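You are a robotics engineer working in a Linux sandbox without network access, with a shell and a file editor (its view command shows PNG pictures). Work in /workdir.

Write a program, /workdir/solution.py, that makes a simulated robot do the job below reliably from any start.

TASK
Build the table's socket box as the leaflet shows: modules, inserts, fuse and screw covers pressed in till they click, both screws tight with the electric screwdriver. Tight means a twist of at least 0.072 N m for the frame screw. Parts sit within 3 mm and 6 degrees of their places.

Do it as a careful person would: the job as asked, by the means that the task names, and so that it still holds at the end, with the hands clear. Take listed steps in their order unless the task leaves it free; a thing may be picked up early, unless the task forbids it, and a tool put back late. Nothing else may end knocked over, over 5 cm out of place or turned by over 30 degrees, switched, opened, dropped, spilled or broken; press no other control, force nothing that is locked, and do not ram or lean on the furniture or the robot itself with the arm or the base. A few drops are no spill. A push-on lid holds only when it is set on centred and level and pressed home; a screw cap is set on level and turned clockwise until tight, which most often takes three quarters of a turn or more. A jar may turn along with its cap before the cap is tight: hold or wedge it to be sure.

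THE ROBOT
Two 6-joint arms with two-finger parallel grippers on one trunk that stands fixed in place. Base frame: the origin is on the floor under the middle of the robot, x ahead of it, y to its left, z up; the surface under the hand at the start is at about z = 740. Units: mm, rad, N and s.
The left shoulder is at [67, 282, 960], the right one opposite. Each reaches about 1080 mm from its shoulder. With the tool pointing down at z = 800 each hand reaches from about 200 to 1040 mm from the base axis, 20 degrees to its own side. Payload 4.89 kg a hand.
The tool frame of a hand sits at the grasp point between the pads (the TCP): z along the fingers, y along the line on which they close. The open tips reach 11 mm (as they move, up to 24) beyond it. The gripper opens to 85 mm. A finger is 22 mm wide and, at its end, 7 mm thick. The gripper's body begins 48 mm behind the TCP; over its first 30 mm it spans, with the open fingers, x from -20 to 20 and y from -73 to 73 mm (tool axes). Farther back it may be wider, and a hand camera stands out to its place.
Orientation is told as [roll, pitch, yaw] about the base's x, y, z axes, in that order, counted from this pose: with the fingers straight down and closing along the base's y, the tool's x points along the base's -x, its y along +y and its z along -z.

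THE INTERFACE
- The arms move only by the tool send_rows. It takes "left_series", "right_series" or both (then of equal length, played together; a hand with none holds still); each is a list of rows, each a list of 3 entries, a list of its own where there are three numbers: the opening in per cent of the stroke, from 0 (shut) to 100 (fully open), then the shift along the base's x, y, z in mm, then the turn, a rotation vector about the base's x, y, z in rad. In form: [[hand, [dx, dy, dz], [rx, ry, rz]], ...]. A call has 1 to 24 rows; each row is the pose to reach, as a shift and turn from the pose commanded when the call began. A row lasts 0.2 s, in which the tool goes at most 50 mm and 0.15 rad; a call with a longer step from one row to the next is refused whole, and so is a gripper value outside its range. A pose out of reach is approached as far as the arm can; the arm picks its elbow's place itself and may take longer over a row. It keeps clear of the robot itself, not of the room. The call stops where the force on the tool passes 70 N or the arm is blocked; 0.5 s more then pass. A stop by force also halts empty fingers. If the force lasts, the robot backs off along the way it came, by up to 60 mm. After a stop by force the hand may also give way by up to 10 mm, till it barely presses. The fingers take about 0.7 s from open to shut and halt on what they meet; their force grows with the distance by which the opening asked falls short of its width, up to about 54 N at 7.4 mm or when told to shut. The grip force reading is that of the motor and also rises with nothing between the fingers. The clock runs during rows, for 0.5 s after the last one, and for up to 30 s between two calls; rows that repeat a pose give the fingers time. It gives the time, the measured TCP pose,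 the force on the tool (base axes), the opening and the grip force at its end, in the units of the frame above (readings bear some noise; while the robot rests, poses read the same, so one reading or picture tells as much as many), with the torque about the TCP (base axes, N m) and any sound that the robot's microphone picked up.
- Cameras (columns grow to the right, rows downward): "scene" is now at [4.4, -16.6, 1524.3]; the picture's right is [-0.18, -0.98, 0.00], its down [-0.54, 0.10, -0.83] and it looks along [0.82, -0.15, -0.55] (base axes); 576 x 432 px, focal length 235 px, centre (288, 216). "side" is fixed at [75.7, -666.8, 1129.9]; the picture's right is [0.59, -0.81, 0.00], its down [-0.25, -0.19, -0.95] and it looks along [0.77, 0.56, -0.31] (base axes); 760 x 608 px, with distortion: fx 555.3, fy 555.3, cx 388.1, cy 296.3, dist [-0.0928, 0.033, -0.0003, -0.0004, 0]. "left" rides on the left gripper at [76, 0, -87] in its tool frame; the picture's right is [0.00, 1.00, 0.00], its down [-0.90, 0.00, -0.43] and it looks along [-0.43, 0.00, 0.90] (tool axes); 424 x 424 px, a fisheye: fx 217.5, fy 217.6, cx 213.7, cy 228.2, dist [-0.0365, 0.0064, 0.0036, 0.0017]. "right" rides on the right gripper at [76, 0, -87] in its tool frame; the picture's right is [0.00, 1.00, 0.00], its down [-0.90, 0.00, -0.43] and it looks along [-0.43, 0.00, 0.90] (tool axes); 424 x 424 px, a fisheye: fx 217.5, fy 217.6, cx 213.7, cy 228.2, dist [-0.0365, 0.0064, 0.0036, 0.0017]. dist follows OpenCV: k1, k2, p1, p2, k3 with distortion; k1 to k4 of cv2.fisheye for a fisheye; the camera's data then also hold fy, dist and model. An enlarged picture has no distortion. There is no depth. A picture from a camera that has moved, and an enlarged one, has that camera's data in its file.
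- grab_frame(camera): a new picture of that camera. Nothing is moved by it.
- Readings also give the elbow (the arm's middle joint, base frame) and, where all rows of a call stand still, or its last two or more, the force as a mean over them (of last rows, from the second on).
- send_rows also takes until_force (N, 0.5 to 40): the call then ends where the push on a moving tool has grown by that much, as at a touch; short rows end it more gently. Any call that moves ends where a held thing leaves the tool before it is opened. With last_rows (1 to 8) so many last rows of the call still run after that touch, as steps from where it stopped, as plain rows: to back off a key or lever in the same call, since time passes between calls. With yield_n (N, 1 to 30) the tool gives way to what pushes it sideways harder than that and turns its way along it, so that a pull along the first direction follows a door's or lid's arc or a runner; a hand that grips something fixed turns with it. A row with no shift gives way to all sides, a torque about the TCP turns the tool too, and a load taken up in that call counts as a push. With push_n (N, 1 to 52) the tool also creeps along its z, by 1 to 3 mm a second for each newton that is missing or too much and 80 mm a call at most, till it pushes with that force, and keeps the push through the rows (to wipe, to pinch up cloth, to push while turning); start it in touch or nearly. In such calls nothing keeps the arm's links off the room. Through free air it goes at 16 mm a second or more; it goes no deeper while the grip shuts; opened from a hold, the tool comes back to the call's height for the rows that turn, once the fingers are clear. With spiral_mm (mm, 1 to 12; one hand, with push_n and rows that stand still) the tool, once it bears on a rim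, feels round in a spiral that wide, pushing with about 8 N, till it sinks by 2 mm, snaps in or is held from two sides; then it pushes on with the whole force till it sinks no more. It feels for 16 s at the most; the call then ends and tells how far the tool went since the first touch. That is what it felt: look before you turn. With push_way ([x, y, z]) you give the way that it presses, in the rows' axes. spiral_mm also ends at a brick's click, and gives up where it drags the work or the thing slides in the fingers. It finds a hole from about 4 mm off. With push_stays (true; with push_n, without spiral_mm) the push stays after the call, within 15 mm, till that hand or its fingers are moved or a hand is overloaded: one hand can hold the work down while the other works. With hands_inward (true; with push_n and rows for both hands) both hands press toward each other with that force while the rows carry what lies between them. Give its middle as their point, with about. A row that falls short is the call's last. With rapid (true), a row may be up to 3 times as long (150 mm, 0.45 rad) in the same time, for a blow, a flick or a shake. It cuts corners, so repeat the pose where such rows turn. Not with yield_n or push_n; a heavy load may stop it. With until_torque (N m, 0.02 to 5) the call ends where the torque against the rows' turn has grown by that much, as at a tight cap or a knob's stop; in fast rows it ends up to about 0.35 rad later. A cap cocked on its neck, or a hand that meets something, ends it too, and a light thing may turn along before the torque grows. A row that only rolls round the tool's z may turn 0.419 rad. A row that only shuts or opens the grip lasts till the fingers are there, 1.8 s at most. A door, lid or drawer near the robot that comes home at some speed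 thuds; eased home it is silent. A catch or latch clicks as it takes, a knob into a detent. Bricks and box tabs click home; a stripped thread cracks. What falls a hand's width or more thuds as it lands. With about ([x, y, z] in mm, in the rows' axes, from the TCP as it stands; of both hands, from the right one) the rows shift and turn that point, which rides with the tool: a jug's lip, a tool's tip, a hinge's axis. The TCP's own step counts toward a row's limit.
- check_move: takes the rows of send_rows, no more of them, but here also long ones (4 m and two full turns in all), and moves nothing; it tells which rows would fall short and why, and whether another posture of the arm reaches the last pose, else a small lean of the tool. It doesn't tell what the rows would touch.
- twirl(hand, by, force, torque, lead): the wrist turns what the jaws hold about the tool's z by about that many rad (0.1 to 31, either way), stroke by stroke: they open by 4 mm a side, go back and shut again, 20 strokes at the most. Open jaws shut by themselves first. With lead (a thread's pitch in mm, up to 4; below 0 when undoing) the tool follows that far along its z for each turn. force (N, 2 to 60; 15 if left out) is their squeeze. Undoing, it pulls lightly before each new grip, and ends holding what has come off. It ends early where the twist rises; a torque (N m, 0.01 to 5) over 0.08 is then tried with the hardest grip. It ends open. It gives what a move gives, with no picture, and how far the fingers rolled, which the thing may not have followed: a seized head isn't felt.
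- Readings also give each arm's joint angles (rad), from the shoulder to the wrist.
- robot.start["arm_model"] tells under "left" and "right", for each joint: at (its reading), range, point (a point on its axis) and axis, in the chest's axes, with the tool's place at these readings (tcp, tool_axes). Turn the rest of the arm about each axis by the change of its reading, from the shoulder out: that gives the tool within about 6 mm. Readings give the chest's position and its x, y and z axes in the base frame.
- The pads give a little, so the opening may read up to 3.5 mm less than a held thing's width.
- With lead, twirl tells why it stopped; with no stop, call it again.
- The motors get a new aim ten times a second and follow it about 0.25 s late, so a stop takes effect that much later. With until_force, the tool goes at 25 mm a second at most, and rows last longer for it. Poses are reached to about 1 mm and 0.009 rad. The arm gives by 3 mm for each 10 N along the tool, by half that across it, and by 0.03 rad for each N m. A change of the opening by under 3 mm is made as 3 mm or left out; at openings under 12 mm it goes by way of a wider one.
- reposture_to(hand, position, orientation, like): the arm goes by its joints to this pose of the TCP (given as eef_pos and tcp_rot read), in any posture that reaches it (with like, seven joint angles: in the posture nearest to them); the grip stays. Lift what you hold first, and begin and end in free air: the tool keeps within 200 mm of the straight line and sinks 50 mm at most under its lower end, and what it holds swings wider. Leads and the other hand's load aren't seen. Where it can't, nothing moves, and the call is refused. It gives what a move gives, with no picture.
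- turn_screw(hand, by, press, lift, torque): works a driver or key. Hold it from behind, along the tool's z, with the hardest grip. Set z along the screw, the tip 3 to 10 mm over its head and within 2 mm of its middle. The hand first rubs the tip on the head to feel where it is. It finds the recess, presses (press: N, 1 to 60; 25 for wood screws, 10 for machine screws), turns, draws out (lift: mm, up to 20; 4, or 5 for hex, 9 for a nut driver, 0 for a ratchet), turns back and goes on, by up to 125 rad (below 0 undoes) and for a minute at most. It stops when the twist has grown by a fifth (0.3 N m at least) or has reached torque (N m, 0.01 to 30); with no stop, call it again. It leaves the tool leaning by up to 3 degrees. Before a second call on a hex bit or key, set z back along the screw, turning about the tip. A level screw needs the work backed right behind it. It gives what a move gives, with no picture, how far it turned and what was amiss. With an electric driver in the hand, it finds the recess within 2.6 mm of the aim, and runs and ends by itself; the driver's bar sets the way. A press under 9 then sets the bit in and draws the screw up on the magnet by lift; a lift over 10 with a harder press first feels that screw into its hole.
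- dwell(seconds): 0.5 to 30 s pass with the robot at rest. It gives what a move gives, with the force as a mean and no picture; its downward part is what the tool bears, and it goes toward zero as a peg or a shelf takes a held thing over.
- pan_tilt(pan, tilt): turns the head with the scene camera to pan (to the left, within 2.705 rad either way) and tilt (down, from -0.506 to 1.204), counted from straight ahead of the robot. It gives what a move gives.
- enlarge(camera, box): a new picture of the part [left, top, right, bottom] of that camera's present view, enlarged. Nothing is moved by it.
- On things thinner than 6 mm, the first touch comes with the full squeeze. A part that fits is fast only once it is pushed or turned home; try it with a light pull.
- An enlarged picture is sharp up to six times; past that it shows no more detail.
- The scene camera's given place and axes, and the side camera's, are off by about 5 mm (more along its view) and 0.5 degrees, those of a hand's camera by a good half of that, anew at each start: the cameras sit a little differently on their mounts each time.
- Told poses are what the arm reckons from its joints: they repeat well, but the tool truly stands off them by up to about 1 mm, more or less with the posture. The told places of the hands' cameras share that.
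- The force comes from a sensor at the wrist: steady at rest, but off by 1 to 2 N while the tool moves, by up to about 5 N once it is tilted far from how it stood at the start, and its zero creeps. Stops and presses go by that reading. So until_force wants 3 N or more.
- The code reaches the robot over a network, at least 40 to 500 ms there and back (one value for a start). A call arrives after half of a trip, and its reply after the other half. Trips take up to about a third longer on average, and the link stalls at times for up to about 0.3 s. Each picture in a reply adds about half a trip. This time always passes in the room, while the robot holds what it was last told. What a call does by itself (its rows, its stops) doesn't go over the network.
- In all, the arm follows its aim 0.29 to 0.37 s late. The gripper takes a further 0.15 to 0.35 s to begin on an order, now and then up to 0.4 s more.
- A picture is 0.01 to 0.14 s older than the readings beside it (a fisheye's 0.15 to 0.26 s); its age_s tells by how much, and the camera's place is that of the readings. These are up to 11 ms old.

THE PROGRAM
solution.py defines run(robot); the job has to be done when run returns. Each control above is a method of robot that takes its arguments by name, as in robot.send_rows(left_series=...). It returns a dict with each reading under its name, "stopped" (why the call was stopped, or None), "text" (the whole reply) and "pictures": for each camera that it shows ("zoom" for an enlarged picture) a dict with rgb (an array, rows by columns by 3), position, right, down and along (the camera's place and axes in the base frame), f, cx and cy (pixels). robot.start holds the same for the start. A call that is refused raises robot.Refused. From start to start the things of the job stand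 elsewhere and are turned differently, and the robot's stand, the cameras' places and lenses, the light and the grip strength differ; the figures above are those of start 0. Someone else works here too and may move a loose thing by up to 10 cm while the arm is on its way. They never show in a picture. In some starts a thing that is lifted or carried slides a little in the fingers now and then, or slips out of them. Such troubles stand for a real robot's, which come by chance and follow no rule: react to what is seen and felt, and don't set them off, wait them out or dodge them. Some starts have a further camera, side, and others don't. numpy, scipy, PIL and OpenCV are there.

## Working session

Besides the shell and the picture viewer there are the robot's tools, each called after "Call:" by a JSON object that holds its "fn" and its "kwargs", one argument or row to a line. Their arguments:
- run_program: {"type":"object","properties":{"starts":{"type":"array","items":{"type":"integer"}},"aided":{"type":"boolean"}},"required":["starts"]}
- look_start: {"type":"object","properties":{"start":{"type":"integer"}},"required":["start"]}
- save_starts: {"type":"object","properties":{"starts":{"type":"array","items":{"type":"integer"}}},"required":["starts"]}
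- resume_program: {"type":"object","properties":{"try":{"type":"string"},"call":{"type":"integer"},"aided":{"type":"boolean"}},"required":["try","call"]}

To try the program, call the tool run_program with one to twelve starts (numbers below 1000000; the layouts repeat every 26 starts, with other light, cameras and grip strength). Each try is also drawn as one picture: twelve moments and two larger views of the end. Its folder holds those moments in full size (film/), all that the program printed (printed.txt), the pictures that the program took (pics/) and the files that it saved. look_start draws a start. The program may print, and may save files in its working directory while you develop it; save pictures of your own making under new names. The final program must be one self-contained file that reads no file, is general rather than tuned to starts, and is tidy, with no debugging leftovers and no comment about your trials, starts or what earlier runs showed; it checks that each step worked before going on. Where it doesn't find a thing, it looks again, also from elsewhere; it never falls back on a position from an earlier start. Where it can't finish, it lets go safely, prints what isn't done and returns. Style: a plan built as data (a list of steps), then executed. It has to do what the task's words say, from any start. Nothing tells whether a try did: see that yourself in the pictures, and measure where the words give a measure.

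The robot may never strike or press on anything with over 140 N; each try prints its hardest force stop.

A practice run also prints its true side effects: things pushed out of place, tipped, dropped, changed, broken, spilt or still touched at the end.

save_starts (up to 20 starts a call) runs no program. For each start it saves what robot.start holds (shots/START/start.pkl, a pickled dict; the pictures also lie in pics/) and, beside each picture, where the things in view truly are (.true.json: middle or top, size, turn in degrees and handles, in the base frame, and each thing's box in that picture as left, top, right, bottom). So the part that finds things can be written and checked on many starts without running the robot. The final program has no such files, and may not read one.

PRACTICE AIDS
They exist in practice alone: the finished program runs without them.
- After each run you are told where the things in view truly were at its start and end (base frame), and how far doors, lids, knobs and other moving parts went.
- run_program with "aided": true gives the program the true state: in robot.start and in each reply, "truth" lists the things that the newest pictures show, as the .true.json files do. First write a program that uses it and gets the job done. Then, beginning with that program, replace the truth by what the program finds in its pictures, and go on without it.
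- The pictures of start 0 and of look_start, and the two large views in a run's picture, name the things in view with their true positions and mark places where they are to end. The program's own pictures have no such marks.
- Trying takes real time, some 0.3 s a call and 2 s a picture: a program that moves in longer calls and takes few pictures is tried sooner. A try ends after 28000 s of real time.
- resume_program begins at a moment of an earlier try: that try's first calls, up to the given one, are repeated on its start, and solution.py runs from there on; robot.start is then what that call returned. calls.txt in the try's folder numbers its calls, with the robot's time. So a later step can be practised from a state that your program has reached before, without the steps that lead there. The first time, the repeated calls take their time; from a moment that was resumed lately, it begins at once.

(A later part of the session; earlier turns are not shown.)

View /workdir/pics/m.png

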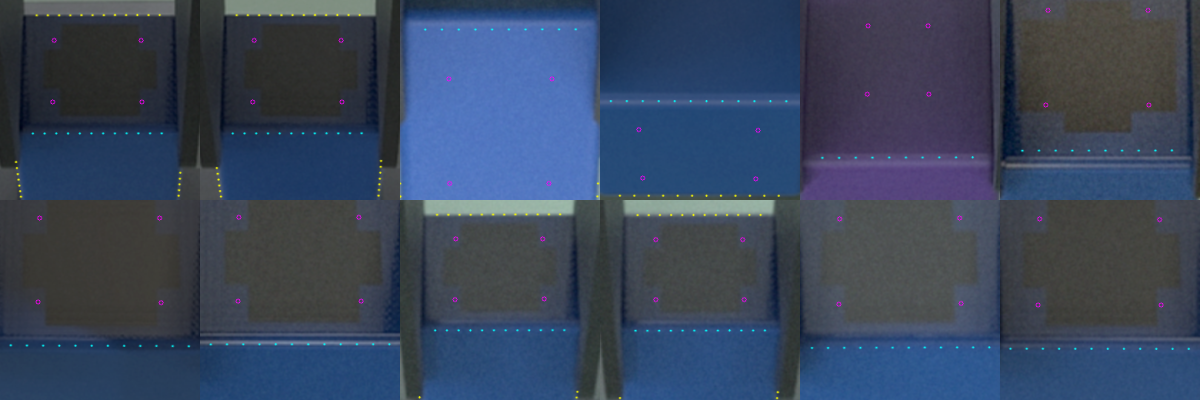

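```bash
cd /workdir; wc -l src/*.py; cat src/55_bench.py
```

```text
    71 src/05_dev.py
    92 src/10_geometry.py
   243 src/20_robot.py
   212 src/30_shapes.py
   286 src/35_parts.py
   448 src/40_vision.py
    80 src/50_motion.py
   247 src/55_bench.py
   185 src/60_grasp.py
   485 src/70_skills.py
    81 src/80_plan.py
  2430 total


# ----------------------------------------------------------------------------
# The bench: what is known about the things, and how to go and look at them
# ----------------------------------------------------------------------------

THINGS = ["leaflet", "stand", "driver", "housing", "frame", "block", "switch", "mains 1", "mains 2",
          "charger", "grey carrier", "beige carrier", "inlet", "grommet", "fuse", "blue insert",
          "yellow insert", "purple insert", "green insert", "cover 1", "cover 2", "screw 1", "screw 2"]
DRIVER_SEAT = pose([0, 0, 82.5 - BIT])
LOOKING_DISTANCE = 165.0


class Thing:
    """One thing on the table. Once it sits in another, or in a hand, it goes where that one goes."""

    def __init__(self, name):
        self.name, self.kind = name, KINDS[name.rstrip(" 12")]
        self.base, self.seat = None, None
        self.keyed = False      # whether it must keep its heading, although it looks the same either way
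        self.clicked = False
        self.upset = False      # whether it is in doubt which way up it lies
        self.last = None        # its pose when it got lost
        self.tried = []         # the tool poses in which it has been taken, or missed

    @property
    def place(self):
        return self.seat if self.base is None else self.base.place @ self.seat

    @property
    def root(self):
        return self if self.base is None else self.base.root

    def alike(self):
        return self.kind.alike()[:1 if self.keyed else None]

    def put(self, place, base=None):
        self.base, self.seat = base, place if base is None else inverse(base.place) @ place

    def lose(self):
        self.last, self.upset, self.keyed = self.place, True, False
        self.put(None)

    def is_on(self, other):
        return self is other or isinstance(self.base, Thing) and self.base.is_on(other)


class Bench:
    def __init__(self, robot):
        self.arms = {side: Arm(robot, side) for side in SIDES}
        self.head = Head(robot)
        self.things = {name: Thing(name) for name in THINGS}
        self.top = None

    def __getitem__(self, name):
        return self.things[name]

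    def movable(self):
        """The known parts that lie on the table."""
        return [thing for thing in self.things.values() if thing.kind.holds and thing.base is None and thing.seat is not None]

    def boxes(self, *without):
        """The bulk of all known things but these, and what sits on them."""
        known = [thing for thing in self.things.values()
                 if thing.seat is not None and not any(map(thing.is_on, without))]
        return sum((thing.kind.shape.boxes.moved(thing.place) for thing in known), Boxes())

    def whole(self, thing):
        """The thing's shape together with all that sits on it."""
        shape = Shape(thing.kind.shape.spacing).add(thing.kind.shape, pose())
        for other in self.things.values():
            if other.base is thing:
                shape.add(self.whole(other), other.seat)
        return shape

    def travel(self, arm, goal):
        """Takes the hand to the goal through free air; the other arm keeps out of the way."""
        for other in self.arms.values():
            if other is not arm:
                self.park(other)
        self._go(arm, goal)

    def spread(self, arm, opening):
        """Opens or shuts the empty hand, where there is room for that."""
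        balls = np.vstack([hand_balls(round(arm.opening)), hand_balls(opening)])
        if abs(arm.opening - opening) > 1:
            if clearance(arm.side, arm.aim[None], balls, self.boxes())[0] < 3:
                self.park(arm)
            arm.grip(opening)

    def park(self, arm):
        self._go(arm, pose([460, -450 * SIDES[arm.side], 1050], DOWN))

    def bare_way(self, thing, goal):
        """Two points by which a small thing is carried to the goal over bare table, so that a slip does least harm."""
        if thing.kind.shape.size > 100:
            return ()
        ground = np.dstack([*np.meshgrid(np.arange(480, 1240, 8), np.arange(-760, 760, 8), indexing="ij"), np.full((95, 190), TABLE + 5)])
        reach = thing.kind.shape.size / 3 + 25
        housing = self["housing"].kind.shape.boxes.moved(self["housing"].place)
        risk = 1 + sum(weight * (1 - room / reach).clip(0, 1) for weight, room in (
            (6, self.boxes(thing).distance(ground)), (12, housing.distance(ground)), (12, self.top.inland(ground))))
        points = np.vstack([thing.place[:2, 3], goal[:2], ground[18:58:4, 20:172:4, :2].reshape(-1, 2)])
        legs = points[:, None] + np.linspace(0.02, 0.98, 25)[:, None, None, None] * (points - points[:, None])
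        costs = (look_up(risk[None], 0, (legs - ground[0, 0, :2])[..., ::-1] / 8).mean(0)
                 * np.linalg.norm(points - points[:, None], axis=-1))
        total = costs[0, :, None] + costs + costs[:, 1]
        return points[[k for k in np.unravel_index(total.argmin(), total.shape) if k > 1]]

    def _go(self, arm, goal):
        distance, angle = gap(goal, arm.aim)
        if distance < 1 and angle < 0.01:
            return
        balls, boxes = hand_balls(round(arm.opening)), self.boxes(arm.held)
        if arm.held:
            load = apply(arm.held.seat, self.whole(arm.held).boxes.points())
            balls = np.vstack([balls, np.pad(load, ((0, 0), (0, 1)))])
        vias = self.bare_way(arm.held, point_of(goal, arm.held.seat[:3, 3])) if arm.held and distance > 60 else ()
        rows = route(arm.side, arm.aim, goal, balls, boxes, 0 if arm.held else 90, vias)
        if rows is None:
            raise Trouble(f"the {arm.side} arm finds no free way")
        near = sum(distance < 45 and angle < 0.01 for distance, angle in (gap(row, goal) for row in rows[1:]))
        near *= balls_floor(goal, balls) < TABLE + 70       # low down, it may meet a thing that has been moved
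        if not (arm.send(rows[:len(rows) - near]) and arm.send(rows[len(rows) - near:], until_force=9)):
            raise Trouble(f"the {arm.side} arm did not get through ({arm.stopped})")
        if gap(arm.tool, goal)[0] > 2.5:
            arm.reach(goal)

    def _overview(self, offset):
        """Pictures of the whole table from above; the cameras are set up on the way."""
        pictures = []
        for side, arm in self.arms.items():
            stations = [(770, 0.0, 715, y) for y in (520, 312, 104)] + [(900, 0.25, 955, y) for y in (104, 312, 520)]
            taken, ready = [], arm.table is not None
            self.spread(arm, STROKE)
            for x, lean, target, y in stations:
                y = offset - y * SIDES[side]
                self.travel(arm, pose([x - abs(offset) / 2, y, 1035], turn(-lean * Y) @ DOWN))
                ready = ready or calibrate(arm)
                taken.append(arm.photo(np.array([target, y, TABLE + 10]), 165))
            arm.table = np.median([picture.rgb[120:300:4, 120:300:4] for picture in taken], (0, 1, 2)) + 3
            for picture in taken:
                picture.table, picture.place = arm.table, arm.camera(picture.tool)
            pictures += taken
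        return pictures

    def survey(self, offset=0.0):
        """Finds every loose thing: first where it was, else anywhere on the table."""
        pictures = self._overview(offset)
        self.top = TopView(pictures, Boxes())
        loose = [thing for thing in self.things.values() if thing.base is None]
        for thing in loose:
            if thing.seat is not None:
                place, score = locate_in(pictures, self.boxes(thing), self.whole(thing), thing.place,
                                         min(thing.kind.swing(thing.place), 0.1))
                thing.put(place)
                if score < thing.kind.seen:
                    thing.lose()
        for thing in loose:
            if thing.name == "driver" and thing.seat is None:
                stand = self["stand"]
                stand.put(stand.place @ stand.kind.alike()[int(stand.place[1, 0] > 0)])
                thing.put(stand.place @ DRIVER_SEAT, stand)
            elif thing.seat is None:
                place, score = TopView(pictures, self.boxes()).find(thing.kind, self.whole(thing), thing.kind.rests * thing.upset)
                note(f"found {thing.name} {score:.2f} {place is not None and place[:3, 3].round()}") if score < 0.6 or thing.upset else None
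                thing.put(place)
        for picture in pictures:
            picture.cache.clear()

    def viewpoint(self, thing, points, directions):
        """An arm, its pose and one of the points to see the thing at, as nearly as can be from its direction."""
        boxes, others, best = self.boxes(), self.boxes(thing), (np.inf, None)
        for (side, arm), angle in itertools.product(self.arms.items(), (0.4, 0.15)):
            sight = np.array([-math.sin(angle), 0, math.cos(angle)])
            for point, direction in zip(points, directions):
                eyes = point - LOOKING_DISTANCE * leanings() @ sight
                tools = pose(eyes - leanings() @ arm.mount[:3, 3], leanings())
                costs = (np.arccos((unit(eyes - point) @ direction).clip(-1, 1)) + 0.1 * (arm.aim[0, 3] < 500)
                         + 0.03 * np.abs(Posture(side, tools).roll - Posture(side, arm.aim).roll)
                         + 0.1 * np.arccos(-tools[:, 2, 2].clip(-1, 1)))
                order = [k for k in np.argsort(costs) if costs[k] < best[0]]
                free = clearance(side, tools[order], hand_balls(STROKE), boxes) > 12
                corners, close = point + 5 * np.array([X, -X, Y, -Y]) + 2 * Z, others.near(point, LOOKING_DISTANCE)
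                for k in itertools.compress(order, free):
                    cost = costs[k] + close.hide(corners, eyes[k]).mean()
                    best = min(best, (cost, (arm, tools[k], point)), key=lambda pair: pair[0])
        if best[1] is None:
            raise Trouble(f"there is no place to see the {thing.name} from")
        return best[1]

    def look_at(self, thing, points, directions, margin):
        """Views of the thing from close by, from the handiest of these directions."""
        arm, tool, point = self.viewpoint(thing, points, directions)
        self.travel(arm, tool)
        shape = thing.kind.shape
        points = [point_of(thing.place, shape.middle)] if shape.size < 100 else [point, *apply(thing.place, [-150 * X, 150 * X])]
        self.looking = arm
        return [View(arm.photo(point, min(shape.size / 2 + margin, 90)), self.boxes(thing)) for point in points]

    def inspect(self, thing):
        """Takes a close look at a loose thing: just where it lies, and which way round. In doubt, it looks from all sides.

        False if it is there, but lies in none of its usual ways, as when it leans on something.
        """
        if thing.seat is None:
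            raise Trouble(f"the {thing.name} is not in sight")
        kind, shape = thing.kind, self.whole(thing)
        thing.put(kind.rested(thing.place))
        middle, before = point_of(thing.place, shape.middle), thing.place if thing.last is None else thing.last
        tells = [(point_of(thing.place, point), unit(thing.place[:3, :3] @ normal + Z))
                 for point, normal, _ in kind.shape.tells[:2] if thing.place[2, :3] @ normal > -0.5]
        views = self.look_at(thing, *zip(*(tells or [(middle, Z)])), 10)
        place, score, lead = recognise(kind, shape, [thing.place], views, 6, before)
        note(f"  #{shot(f'inspect {thing.name} {score:.2f}', views[0], shape, thing.place, place)} inspect {thing.name} {score:.2f} lead {lead:.1f} {(place - thing.place)[:3, 3].round(1)} {true_of(self.looking, thing, place)}", 2)
        if thing.upset or lead < 1.2 or score < kind.seen + 0.2 * (len(kind.rests) > 1):
            way = thing.place[:3, np.abs(thing.place[2, :3]).argmin()]
            for side in (way, np.cross(way, Z), -way, np.cross(Z, way)):
                views += self.look_at(thing, [middle], [unit(side + Z)], 24)
            guesses = kind.laid(thing.place, kind.rests)
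            place, score, lead = recognise(kind, shape, guesses, views, 24, before, 1.5 * (not thing.upset))
            note(f"  #{[shot(f'round {thing.name} {score:.2f}', view, shape, thing.place, place) for view in views[1:]][0]} round {thing.name} {score:.2f} lead {lead:.1f} {(place - thing.place)[:3, 3].round(1)} {true_of(self.looking, thing, place)}")
            if score < kind.seen + 0.05:
                if thing.upset and thing.last is not None and score > 0.3:
                    return False
                thing.lose()
                raise Trouble(f"the {thing.name} is not where it was")
        thing.put(kind.rested(place))
        thing.upset, thing.last = lead < 1.2, None
        return True

    def confirm(self, thing, pictures, reach=5.0):
        """Corrects the place of a thing that isn't held by these pictures, if it shows in them."""
        if thing.base is None:
            thing.put(thing.kind.rested(thing.place))
        shape, views = self.whole(thing), [View(picture, self.boxes(thing)) for picture in pictures]
        if sum(len(view.outline(shape, thing.place)[0]) for view in views) < 25:
            return
        place, score = locate(shape, thing.place, views, reach, min(thing.kind.swing(thing.place), 0.1))
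        for reach, swing, margin in ((1.5, 0.03, 0), (20, 0.3, 0.1)):
            if score < thing.kind.seen + 0.2:
                other = locate(shape, thing.place, views, reach, min(thing.kind.swing(thing.place), swing))
                place, score = other if other[1] > score + margin else (place, score)
        note(f"  #{shot(f'confirm {thing.name} {score:.2f}', views[0], shape, thing.place, place)} confirm {thing.name} {score:.2f} {(place - thing.place)[:3, 3].round(1)}", 1 + (score > thing.kind.seen + 0.1))
        if score < thing.kind.seen:
            raise Trouble(f"the {thing.name} is not where it was")
        thing.put(place, thing.base)
```

```bash
cd /workdir; cat src/70_skills.py | head -420
```

```text
# ----------------------------------------------------------------------------
# Handling: taking things, setting them down and lining them up
# ----------------------------------------------------------------------------

HOVER = 6.0     # how high a part waits over its place while the camera lines it up


def highest(boxes):
    return boxes.corners()[..., 2].max()


def grips(opening, width):
    """Whether the fingers have shut on something of this width."""
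    return abs(opening + 0.3 - width) < 1.2 + 0.02 * width


def photos_of(arm, thing, point, radius):
    """Pictures of a thing at the hand: of what lies round this point of it, or if it is large, of all that shows."""
    if thing.kind.shape.size < 100:
        return [arm.photo(point_of(thing.place, point), radius)]
    return [arm.photo(point_of(arm.tool, (x, 0, 25)), 70) for x in (0, 85)]


def take(bench, thing, move):
    """Takes the thing in the planned grasp and lifts it clear."""
    arm, grasp, shape = bench.arms[move.side], move.grasp, thing.kind.shape
    thing.put(move.source, thing.base)
    tool = thing.place @ grasp.tools
    thing.tried.append(tool)
    hover = highest(bench.whole(thing).boxes.moved(thing.place)) + HOVER - balls_floor(tool, grasp_balls(grasp.widths))
    bench.spread(arm, grasp.widths + SPARE)
    bench.travel(arm, shifted(tool, hover * Z))
    bench.confirm(thing, photos_of(arm, thing, shape.middle, shape.size / 2 + 8))
    tool = thing.place @ grasp.tools
    arm.reach(shifted(tool, hover * Z))
    floor = balls_floor(tool, hand_balls(grasp.widths + SPARE)) - TABLE
    met = arm.touch(hover + (floor + 6) * (floor < 5), force=4)
    note(f"  take: touched {met and round(met + floor - tool[2, 3], 1)} floor {floor:.1f} force {arm.force.round(0)}", 2)
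    if floor < 5 and met and abs(met + floor - tool[2, 3]) < 2:     # so near the table, its touch tells the height best
        thing.put(shifted(thing.place, (met + floor - tool[2, 3]) * Z))
        arm.reach(thing.place @ grasp.tools)
    elif met or floor < 5:
        raise Trouble(f"the fingers did not get down to the {thing.name}")
    width = arm.grip(0)
    note(f"  take: width {width:.1f} force {arm.force.round(0)} seat {(inverse(arm.tool) @ thing.place - inverse(grasp.tools))[:3, 3].round(1)}", 2)
    if not grips(width, grasp.widths):
        thing.upset = True
        arm.grip(grasp.widths + SPARE)
        raise Trouble(f"the fingers missed the {thing.name}")
    lift = 10 + (thing.kind.sink if thing.base else 0)
    thing.base, thing.seat, arm.held = arm, inverse(grasp.tools), thing
    arm.rise(lift, 5)


def see_held(bench, arm, pictures):
    """Finds how the held thing sits between the fingers, in which it may have slid."""
    thing = arm.held
    shape, views, before = bench.whole(thing), [View(picture, bench.boxes(thing)) for picture in pictures], thing.place
    place, support = locate_held(shape, before, views)
    note(f"  #{shot(f'held {thing.name} {support:.2f}', views[-1], shape, before, place)} held {support:.2f} {((place - before)[:3, 3] @ arm.tool[:3, :3]).round(1)} {np.degrees(turn_vector(place[:3, :3] @ before[:3, :3].T) @ arm.tool[:3, 1]):.1f} {true_of(arm, thing, place)}", 1 + (support > thing.kind.seen + 0.1 and gap(place, before)[0] < 1.5))
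    if support < thing.kind.seen - 0.15:
        raise Trouble(f"the {thing.name} does not show between the fingers")
    thing.put(place, arm)


def let_go(bench, arm, base=None):
    thing, balls = arm.held, grasp_balls(round(arm.opening))
    thing.put(thing.place, base)
    arm.held = None
    arm.grip(arm.opening + SPARE)
    arm.rise(highest(bench.whole(thing).boxes.moved(thing.place)) + 2 * HOVER - balls_floor(arm.tool, balls))


def set_down(bench, arm, target):
    """Stands the held thing on the table."""
    thing, over, shape = arm.held, shifted(target, 10 * Z), arm.held.kind.shape
    bench.travel(arm, over @ inverse(thing.seat))
    with suppress(Trouble):
        see_held(bench, arm, photos_of(arm, thing, shape.middle, shape.size / 2 + 10))
    arm.reach(over @ inverse(thing.seat), 5)
    touched = arm.feel(20, 1.2)
    note(f"  set down {touched} {thing.place[2, 3] - target[2, 3]:.1f}", 2)
    if not touched:
        raise Trouble(f"the {thing.name} did not come down on the table")
    let_go(bench, arm)
    thing.put(thing.kind.rested(thing.place))


def shove(bench, thing):
    """Pushes a thing that lies too near others out into the open, with the shut fingers; False if none gets behind it."""
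    boxes, balls, body = bench.boxes(thing), hand_balls(0), thing.kind.shape.boxes.moved(thing.place).points(8)
    middle, slack, best = body.mean(0), 3 + 3 * thing.upset, (np.inf, None)
    for way in heading(np.radians(np.arange(0, 360, 15))):
        path = np.arange(0, 200, 10)[:, None] * way
        passing = boxes.distance(body + path[:, None]).min(1)
        path = path[np.minimum.accumulate(passing) > min(passing[0], 3) - 1.5]
        room = np.minimum(boxes.distance(middle + path + 20 * Z), bench.top.inland(middle + path))
        steps = np.argmax(room - 0.15 * path @ way - 999 * (path @ way < 15))
        axes = leanings()[np.abs(np.sin(2 * np.arccos((leanings()[:, :, 1] @ way).clip(-1, 1)))) < 0.1]
        hands = balls[:, :3] @ axes.swapaxes(1, 2)
        floors = (hands[..., 2] - balls[:, 3]).min(1)
        low = hands[..., 2] - balls[:, 3] - floors[:, None] < body[:, 2].max() - TABLE
        back = np.where(low, hands @ way + balls[:, 3], -99).max(1) + ((middle - body) @ way).max() + slack
        aside = np.cross(way, Z)
        tools = pose(middle * (1, 1, 0) + (TABLE + 1.5 - floors)[:, None] * Z - back[:, None] * way
                     - (tip_length(0) * axes[:, :, 2] @ aside)[:, None] * aside, axes)
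        for side in SIDES if steps > 1 else ():
            costs = pose_costs(side, shifted(tools, path[:steps + 1, None]), balls, boxes).max(0)
            costs += (0.15 * path[steps] @ way - room[steps]) / 20
            best = min(best, (costs.min(), (side, tools[costs.argmin()], path[steps])), key=lambda pair: pair[0])
    if best[1] is None:
        return False
    side, tool, shift = best[1]
    note(f"shove {thing.name} {side} {shift.round(0)} cost {best[0]:.2f}")
    arm, hover = bench.arms[side], body[:, 2].max() - TABLE + HOVER
    bench.spread(arm, 0)
    bench.travel(arm, shifted(tool, hover * Z))
    if arm.touch(hover + 8, force=4) is None or arm.tool[2, 3] > tool[2, 3] + 1:
        raise Trouble(f"the fingers did not get down beside the {thing.name}")
    arm.rise(1)
    arm.line(shifted(arm.aim, shift + slack * unit(shift)), 5, until_force=10)
    thing.put(shifted(thing.place, (arm.tool - tool)[:3, 3] * (1, 1, 0) - slack * unit(shift)))
    thing.upset, thing.last = True, None
    arm.reach(shifted(arm.aim, -3 * unit(shift)))
    arm.rise(hover + HOVER)
    return True


def fetch(bench, thing, goal):
    """Gets the thing into a hand that can bring it to the goal; gives that arm and the goal for it."""
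    if isinstance(thing.base, Arm):
        return thing.base, goal
    for attempt in range(6):
        known = thing.base is not None or bench.inspect(thing)
        halt = thing.upset and attempt == 0 and thing.place[2, 2] < 0.9      # out in the open, it can be seen better
        move = known and (plan_move(bench, thing, goal, 0, halt) or plan_move(bench, thing, goal, 6))
        if not move:
            if not shove(bench, thing):
                make_room(bench, thing)
            continue
        note(f"{thing.name}: {describe(move)}")
        arm = bench.arms[move.side]
        take(bench, thing, move)
        if move.arrives:
            return arm, move.target
        set_down(bench, arm, move.target)
    raise Trouble(f"the {thing.name} can't be brought to its place")


def stretch_for(thing, places):
    """How far an arm has to stretch for the farthest part of the thing, at each of these places."""
    points = np.abs(apply(places, thing.kind.shape.boxes.points(40))[..., :2])
    return np.linalg.norm(points - np.abs(ARM_BASE[:2]), axis=-1).max(-1)


def relocate(bench, thing, limit=900, kept=Boxes()):
    """Sets the thing down in a roomy place within this stretch, clear of what is kept; False if that can't be done.

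    Small things make way for a large one.
    """
    shape, ways = thing.kind.shape, laid_along(thing, thing.kind.rests[:1], np.arange(-2, 3) * 0.1)
    small = [other for other in bench.movable() if other.kind.shape.size < 100 < shape.size]
    places, room = free_places(bench.top, thing.kind, ways, bench.boxes(thing, *small) + kept)
    crowding = [shape.boxes.distance(point_of(inverse(places), other.place[:3, 3])) < other.kind.shape.size / 2 + 15
                for other in small]
    spare = limit - stretch_for(thing, places)
    costs = (np.maximum(70 - spare, 0) + 2 * np.maximum(35 - room, 0) + np.where((room < 10) | (spare < 15), np.inf, 0)
             + 40 * sum(crowding) + 0.3 * np.linalg.norm((places - thing.place)[..., :3, 3], axis=-1))
    best = np.unravel_index(costs.argmin(), costs.shape)
    note(f"relocate {thing.name} {stretch_for(thing, thing.place):.0f} > {stretch_for(thing, places[best]):.0f} at {places[best][:2, 3]} cost {costs.min():.0f} {[other.name for other, where in zip(small, crowding) if where[best]]}")
    possible = np.isfinite(costs[best]) and all(relocate(bench, other, kept=shape.boxes.moved(places[best]))
                                                for other, where in zip(small, crowding) if where[best])
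    if not (possible and plan_move(bench, thing, places[best])):
        return False
    set_down(bench, *fetch(bench, thing, places[best]))
    return True


def make_room(bench, thing):
    """Takes away the nearest thing that keeps the hands from this one."""
    body = thing.kind.shape.boxes.moved(thing.place)
    distances = {other: other.kind.shape.boxes.moved(other.place).distance(body.points()).min()
                 for other in bench.movable() if other is not thing}
    near = [other for other in sorted(distances, key=distances.get) if distances[other] < 50]
    if not any(relocate(bench, other, kept=body.grown(40)) for other in near):
        raise Trouble(f"no hand gets at the {thing.name}")


def bring_near(bench, thing, limit):
    """Stands the thing upright where no arm has to stretch farther than the limit for it, unless it stands so."""
    if not bench.inspect(thing) or stretch_for(thing, thing.place) > limit or thing.place[2, 2] < 0.9:
        relocate(bench, thing, limit)
        if not bench.inspect(thing) or thing.place[2, 2] < 0.9:
            raise Trouble(f"the {thing.name} does not stand upright")


def choose_place(bench, housing):
    bring_near(bench, housing, 965)


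def line_up(bench, arm, base, seat):
    """Holds the thing at this seat on the base, by what the hand's camera shows of both."""
    thing, root, shape = arm.held, base.root, arm.held.kind.shape
    bench.travel(arm, base.place @ seat @ inverse(thing.seat))
    for _ in range(4):
        pictures = photos_of(arm, thing, -thing.kind.height(UPRIGHT) * Z, shape.size / 2 + 22)
        see_held(bench, arm, pictures)
        if np.mean(View(pictures[0], bench.boxes(thing)).tells(shape, thing.place) or 1) < 0.45:
            thing.upset = True
            raise Trouble(f"the {thing.name} is held the wrong way round")
        bench.confirm(root, pictures, 4.0)
        if base is not root:
            sights = [(View(pictures[0], bench.boxes(base)), bench.whole(base))]
            place, support = fit(sights, base.place, firmness(Z, 0.3, 0.5 / base.kind.shape.size, 0.05, 0.001), (5, 3, 2))
            note(f"  base {support:.2f} {(place - base.place)[:3, 3].round(1)}", 2)
            base.put(place, base.base)
        distance, angle = gap(base.place @ seat, thing.place)
        note(f"  line up {(base.place @ seat - thing.place)[:3, 3].round(2)} {angle:.3f}", 2)
        arm.reach(base.place @ seat @ inverse(thing.seat))
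        if distance < 1.5 and angle < 0.02:
            return


def aim_bit(bench, arm, base, seat):
    """Holds the driver at this seat on the base. Its body hides the bit from the hand's camera,
    so a touch beside the place tells the bit's height, and the head's camera the rest."""
    driver, root, ground, target = arm.held, base.root, base.base or base, base.place @ seat
    aside = math.copysign(13, (inverse(ground.place) @ target)[0, 3]) * ground.place[:3, 0]
    bench.travel(arm, shifted(target, aside + HOVER * Z) @ inverse(driver.seat))
    if arm.touch(35) is None:
        raise Trouble(f"the bit does not meet the {ground.name}")
    error = highest(ground.kind.shape.boxes.moved(ground.place)) - driver.place[2, 3]
    note(f"  bit height {error:.1f}")
    driver.put(shifted(driver.place, error * Z), arm)
    arm.reach(shifted(target, aside) @ inverse(driver.seat))
    arm.reach(target @ inverse(driver.seat))
    picture = bench.head.photo(target[:3, 3] + 20 * Z, arm)
    view = View(picture, bench.boxes(root))
    place, score = locate(bench.whole(root), root.place, [view], 24, 0.02, lift=0.1)
    note(f"  #{shot(f'head {root.name} {score:.2f}', view, bench.whole(root), root.place, place)} head {root.name} {score:.2f} {(place - root.place)[:3, 3].round(1)}", 1 + (score > 0.6))
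    picture.place = shifted(picture.place, (target - place @ inverse(root.place) @ target)[:3, 3])
    place, support = locate(driver.kind.shape, driver.place, [View(picture)], 10, 0, lift=0.1)
    note(f"  #{shot(f'head driver {support:.2f}', View(picture), driver.kind.shape, driver.place, place)} head driver {support:.2f} {(place - driver.place)[:3, 3].round(1)} {(1000 * turn_vector(place[:3, :3] @ driver.place[:3, :3].T)).round(0)}", 1)
    if min(score, support) > 0.5:       # else the arm is in the view, and the bit has to feel its way
        driver.put(shifted(driver.place, (place - driver.place)[:3, 3]), arm)
        arm.reach(target @ inverse(driver.seat))


# ----------------------------------------------------------------------------
# Assembling: putting parts in, pressing them home and driving the screws
# ----------------------------------------------------------------------------

def put_in(bench, thing, base, seat):
    """Puts the thing into its place on the base, as far as it goes lightly."""
    kind = thing.kind
    if thing.base is base:
        return
    goal = shifted(base.place @ seat, (kind.sink - kind.guided) * Z)
    arm, target = fetch(bench, thing, goal)
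    seat = seat @ inverse(goal) @ target
    (aim_bit if thing.name == "driver" else line_up)(bench, arm, base, shifted(seat, (kind.sink + HOVER) * Z))

    def sunk():
        return kind.sink - (inverse(base.place @ seat) @ thing.place)[2, 3]

    depths = np.arange(1, kind.sink - sunk() + 2, 0.5)
    room = clearance(arm.side, shifted(arm.tool, -depths[:, None] * Z), grasp_balls(round(arm.opening)), bench.boxes(thing))
    deepest = sunk() + depths[np.argmax(np.append(room, 0) < 1) - 1]
    arm.heard = ""
    touched = arm.feel(deepest - sunk())
    note(f"  in: touched {touched} sunk {sunk():.1f} of {deepest:.1f} force {arm.force.round(0)} {arm.heard}")
    stalls = 0
    while sunk() < max(0.6 * kind.guided - 1.5, kind.guided - 7):
        if stalls == 2:
            raise Trouble(f"the {thing.name} does not go in")
        before = arm.tool
        arm.push(8, **({"spiral_mm": 3} if stalls else {}))
        stalls += before[2, 3] - arm.tool[2, 3] < 1
        note(f"  push {stalls}: sunk {sunk():.1f} moved {(arm.tool - before)[:3, 3].round(1)} {(arm.stopped or '')[30:60]} {arm.heard}")
    thing.clicked = "snap" in arm.heard
    standing = shifted(seat, (kind.sink - sunk()) * Z)
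    base.root.put(shifted(base.root.place, (thing.place - base.place @ standing)[:3, 3] * (1, 1, 0)))
    let_go(bench, arm, base)
    thing.seat = standing if kind.tops else seat


def finger_on(bench, thing, point):
    """An arm and its pose for pressing with the finger tips on this point of the thing."""
    balls, axes = hand_balls(thing.kind.pressing), thing.place[:3, :3] @ leanings()
    tips = balls[:28, :3] @ axes.swapaxes(1, 2)
    low = tips[..., 2] < tips[..., 2].min(1, keepdims=True) + 0.5
    touch = (tips * low[..., None]).sum(1) / low.sum(1)[:, None] - 1.5 * Z
    tools = pose(point_of(thing.place, point) - touch, axes)
    square = np.abs(leanings()[:, :2, 1]).max(1) > 0.99
    costs = {arm: pose_costs(side, shifted(tools, 2.5 * Z), balls, bench.boxes(), 2) + np.where(square, 0, np.inf)
             + 0.1 * (arm.aim[0, 3] < 500) + 0.05 * np.abs(Posture(side, tools).roll - Posture(side, arm.aim).roll)
             for side, arm in bench.arms.items()}
    arm = min(costs, key=lambda arm: costs[arm].min())
    if not np.isfinite(costs[arm].min()):
        raise Trouble(f"no finger gets to the {thing.name}")
    return arm, tools[costs[arm].argmin()]


def press(bench, thing, seat):
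    """Presses the thing home with the finger tips, ever harder, till it clicks or is down."""
    kind, standing = thing.kind, thing.seat[2, 3] - seat[2, 3]
    home = shifted(thing.seat, -standing * Z)
    for point in kind.tops:
        thing.seat = home
        arm, tool = finger_on(bench, thing, point)
        thing.seat = shifted(home, standing * Z)
        over = highest(kind.shape.boxes.moved(thing.place)) + HOVER - point_of(thing.base.place @ home, point)[2]
        bench.spread(arm, kind.pressing)
        bench.travel(arm, shifted(tool, over * Z))
        arm.heard = ""
        touched = arm.feel(over + 6)
        height = first = arm.tool[2, 3] - tool[2, 3]
        for force in (20, 30, 40, 52) if touched else ():
            arm.push(force)
            height = arm.tool[2, 3] - tool[2, 3]
            thing.clicked |= "snap" in arm.heard
            if height < 1.5 and (thing.clicked or not kind.clicks):
                break
        note(f"  press {arm.side} lean {np.degrees(np.arccos(-tool[2, 2])):.0f}: first {first:.1f}, at {touched and force} N {height:.1f} {arm.force.round(0)} {arm.heard}")
        arm.reach(shifted(tool, over * Z))
        if not touched:
            thing.lose()
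            raise Trouble(f"the {thing.name} is not in its place")
        if height > 2.2 or kind.clicks and not thing.clicked:
            raise Trouble(f"the {thing.name} does not go home")
    thing.seat = home


def fit_in(bench, thing, base, seat):
    put_in(bench, thing, base, seat)
    press(bench, thing, seat)


def nip(bench, insert):
    """Takes an insert that lies loose in a pocket by its top edge, with the finger tips on the carrier's face.

    Gives the arm, and how far the insert stood out of the pocket.
    """
    carrier, options = insert.base, []
    spot, rim = insert.seat[:3, 3] * (1, 1, 0), carrier.kind.tops[0]
    for side, hold, sign in itertools.product(SIDES, insert.kind.holds[:2], (1, -1)):
        seat = pose(spot + rim + tip_length(hold.width) * Z, tool_axes(sign * hold.closing, -Z))
        cost = pose_costs(side, shifted(carrier.place @ seat, 3 * Z)[None], grasp_balls(hold.width), bench.boxes(insert))[0]
        options.append((cost + 0.2 * hold.closing[0] + 0.2 * (bench.arms[side].aim[0, 3] < 500), side, hold.width, seat))
    cost, side, width, seat = min(options, key=lambda option: option[0])
    if not np.isfinite(cost):
        raise Trouble(f"no hand gets at the {insert.name}")
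    arm, over = bench.arms[side], insert.seat[2, 3] + insert.kind.tops[0][2] - rim[2] + HOVER
    bench.spread(arm, 0)
    bench.travel(arm, shifted(carrier.place @ seat, over * Z))
    insert.seat = pose(spot + rim + CATCH * Z - insert.kind.tops[0], insert.seat[:3, :3])
    bench.confirm(carrier, photos_of(arm, carrier, rim, 40))
    for _ in range(3):
        levels = []
        for opening in (0, width + 5):
            arm.reach(shifted(carrier.place @ seat, over * Z))
            arm.grip(opening)
            levels.append((arm.touch(over + 5, 1.0) or np.nan) - tip_length(arm.opening))
        height, over = levels[0] - levels[1], CATCH + HOVER
        note(f"  nip {side} w{width} stands {height:.2f} face {levels[1] - point_of(carrier.place, rim)[2]:.1f}")
        if not height > 1.5:
            insert.lose()
            raise Trouble(f"the {insert.name} is not in the {carrier.name}")
        if grips(arm.grip(0), width):
            insert.put(arm.tool @ inverse(seat) @ shifted(insert.seat, (height - CATCH) * Z), arm)
            arm.held = insert
            if arm.line(shifted(arm.aim, (insert.kind.sink + HOVER) * Z), 4) and grips(arm.opening, width):
                return arm, height
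            insert.base, insert.seat, arm.held = carrier, pose(spot + rim + CATCH * Z - insert.kind.tops[0]), None
            arm.grip(width + 5)
    raise Trouble(f"the {insert.name} does not come out of the {carrier.name}")


def find_left_pocket(bench, carrier):
    """Tells the carrier's pockets apart, which look alike: an insert comes to rest higher in its own, on the catch."""
    insert = bench[LEFT_INSERTS[carrier.name]]
    if insert.base is not carrier:
        bring_near(bench, carrier, 905)
    put_in(bench, insert, carrier, pose((-POCKET_X, 0, 12)))
    arm, height = nip(bench, insert)
    carrier.put(carrier.place @ carrier.kind.alike()[int(height < CATCH)])
    carrier.keyed = 0.2 < abs(height - CATCH) < 1.5
    set_down(bench, arm, nearest_stop(bench, arm))
    if not carrier.keyed:
        raise Trouble(f"the pockets of the {carrier.name} can't be told apart")


def fit_carrier(bench, carrier, base, seat):
    if not carrier.keyed:
        find_left_pocket(bench, carrier)
    fit_in(bench, carrier, base, seat)


# Where the bit feels for a screw's recess; the head's camera tells least about the way ahead.
SEARCH = sorted(itertools.product(range(-6, 7, 2), (-3, -1.5, 0, 1.5, 3), [0]), key=lambda v: math.hypot(v[0], 1.8 * v[1]))[:25]


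def driver_over(screw):
    """The driver's poses over the screw's head, at every heading."""
    return pose(point_of(screw.place, (0, 0, 9.5 + HOVER))) @ screw.kind.alike()


def take_driver(bench, driver):
    """Takes the driver from its stand, in a grasp with which the arm gets to both screws."""
    grasps, boxes = grasps_of(driver.kind), bench.boxes(driver)
    stages = [driver.place[None], shifted(driver.place, driver.kind.sink * Z)[None]]
    stages += [driver_over(bench[name]) for name in ("screw 1", "screw 2")]
    costs = {side: 4 * grasps.costs + repeats(driver, driver.place @ grasps.tools)
             + sum(grasp_costs(side, places, grasps, boxes).min(0) for places in stages) for side in SIDES}
    side = min(costs, key=lambda side: costs[side].min())
    if not np.isfinite(costs[side].min()):
        raise Trouble("no arm gets both to the driver and to the screws")
    move = Move(side, grasps[costs[side].argmin()], driver.place, driver.place, True, costs[side].min())
```

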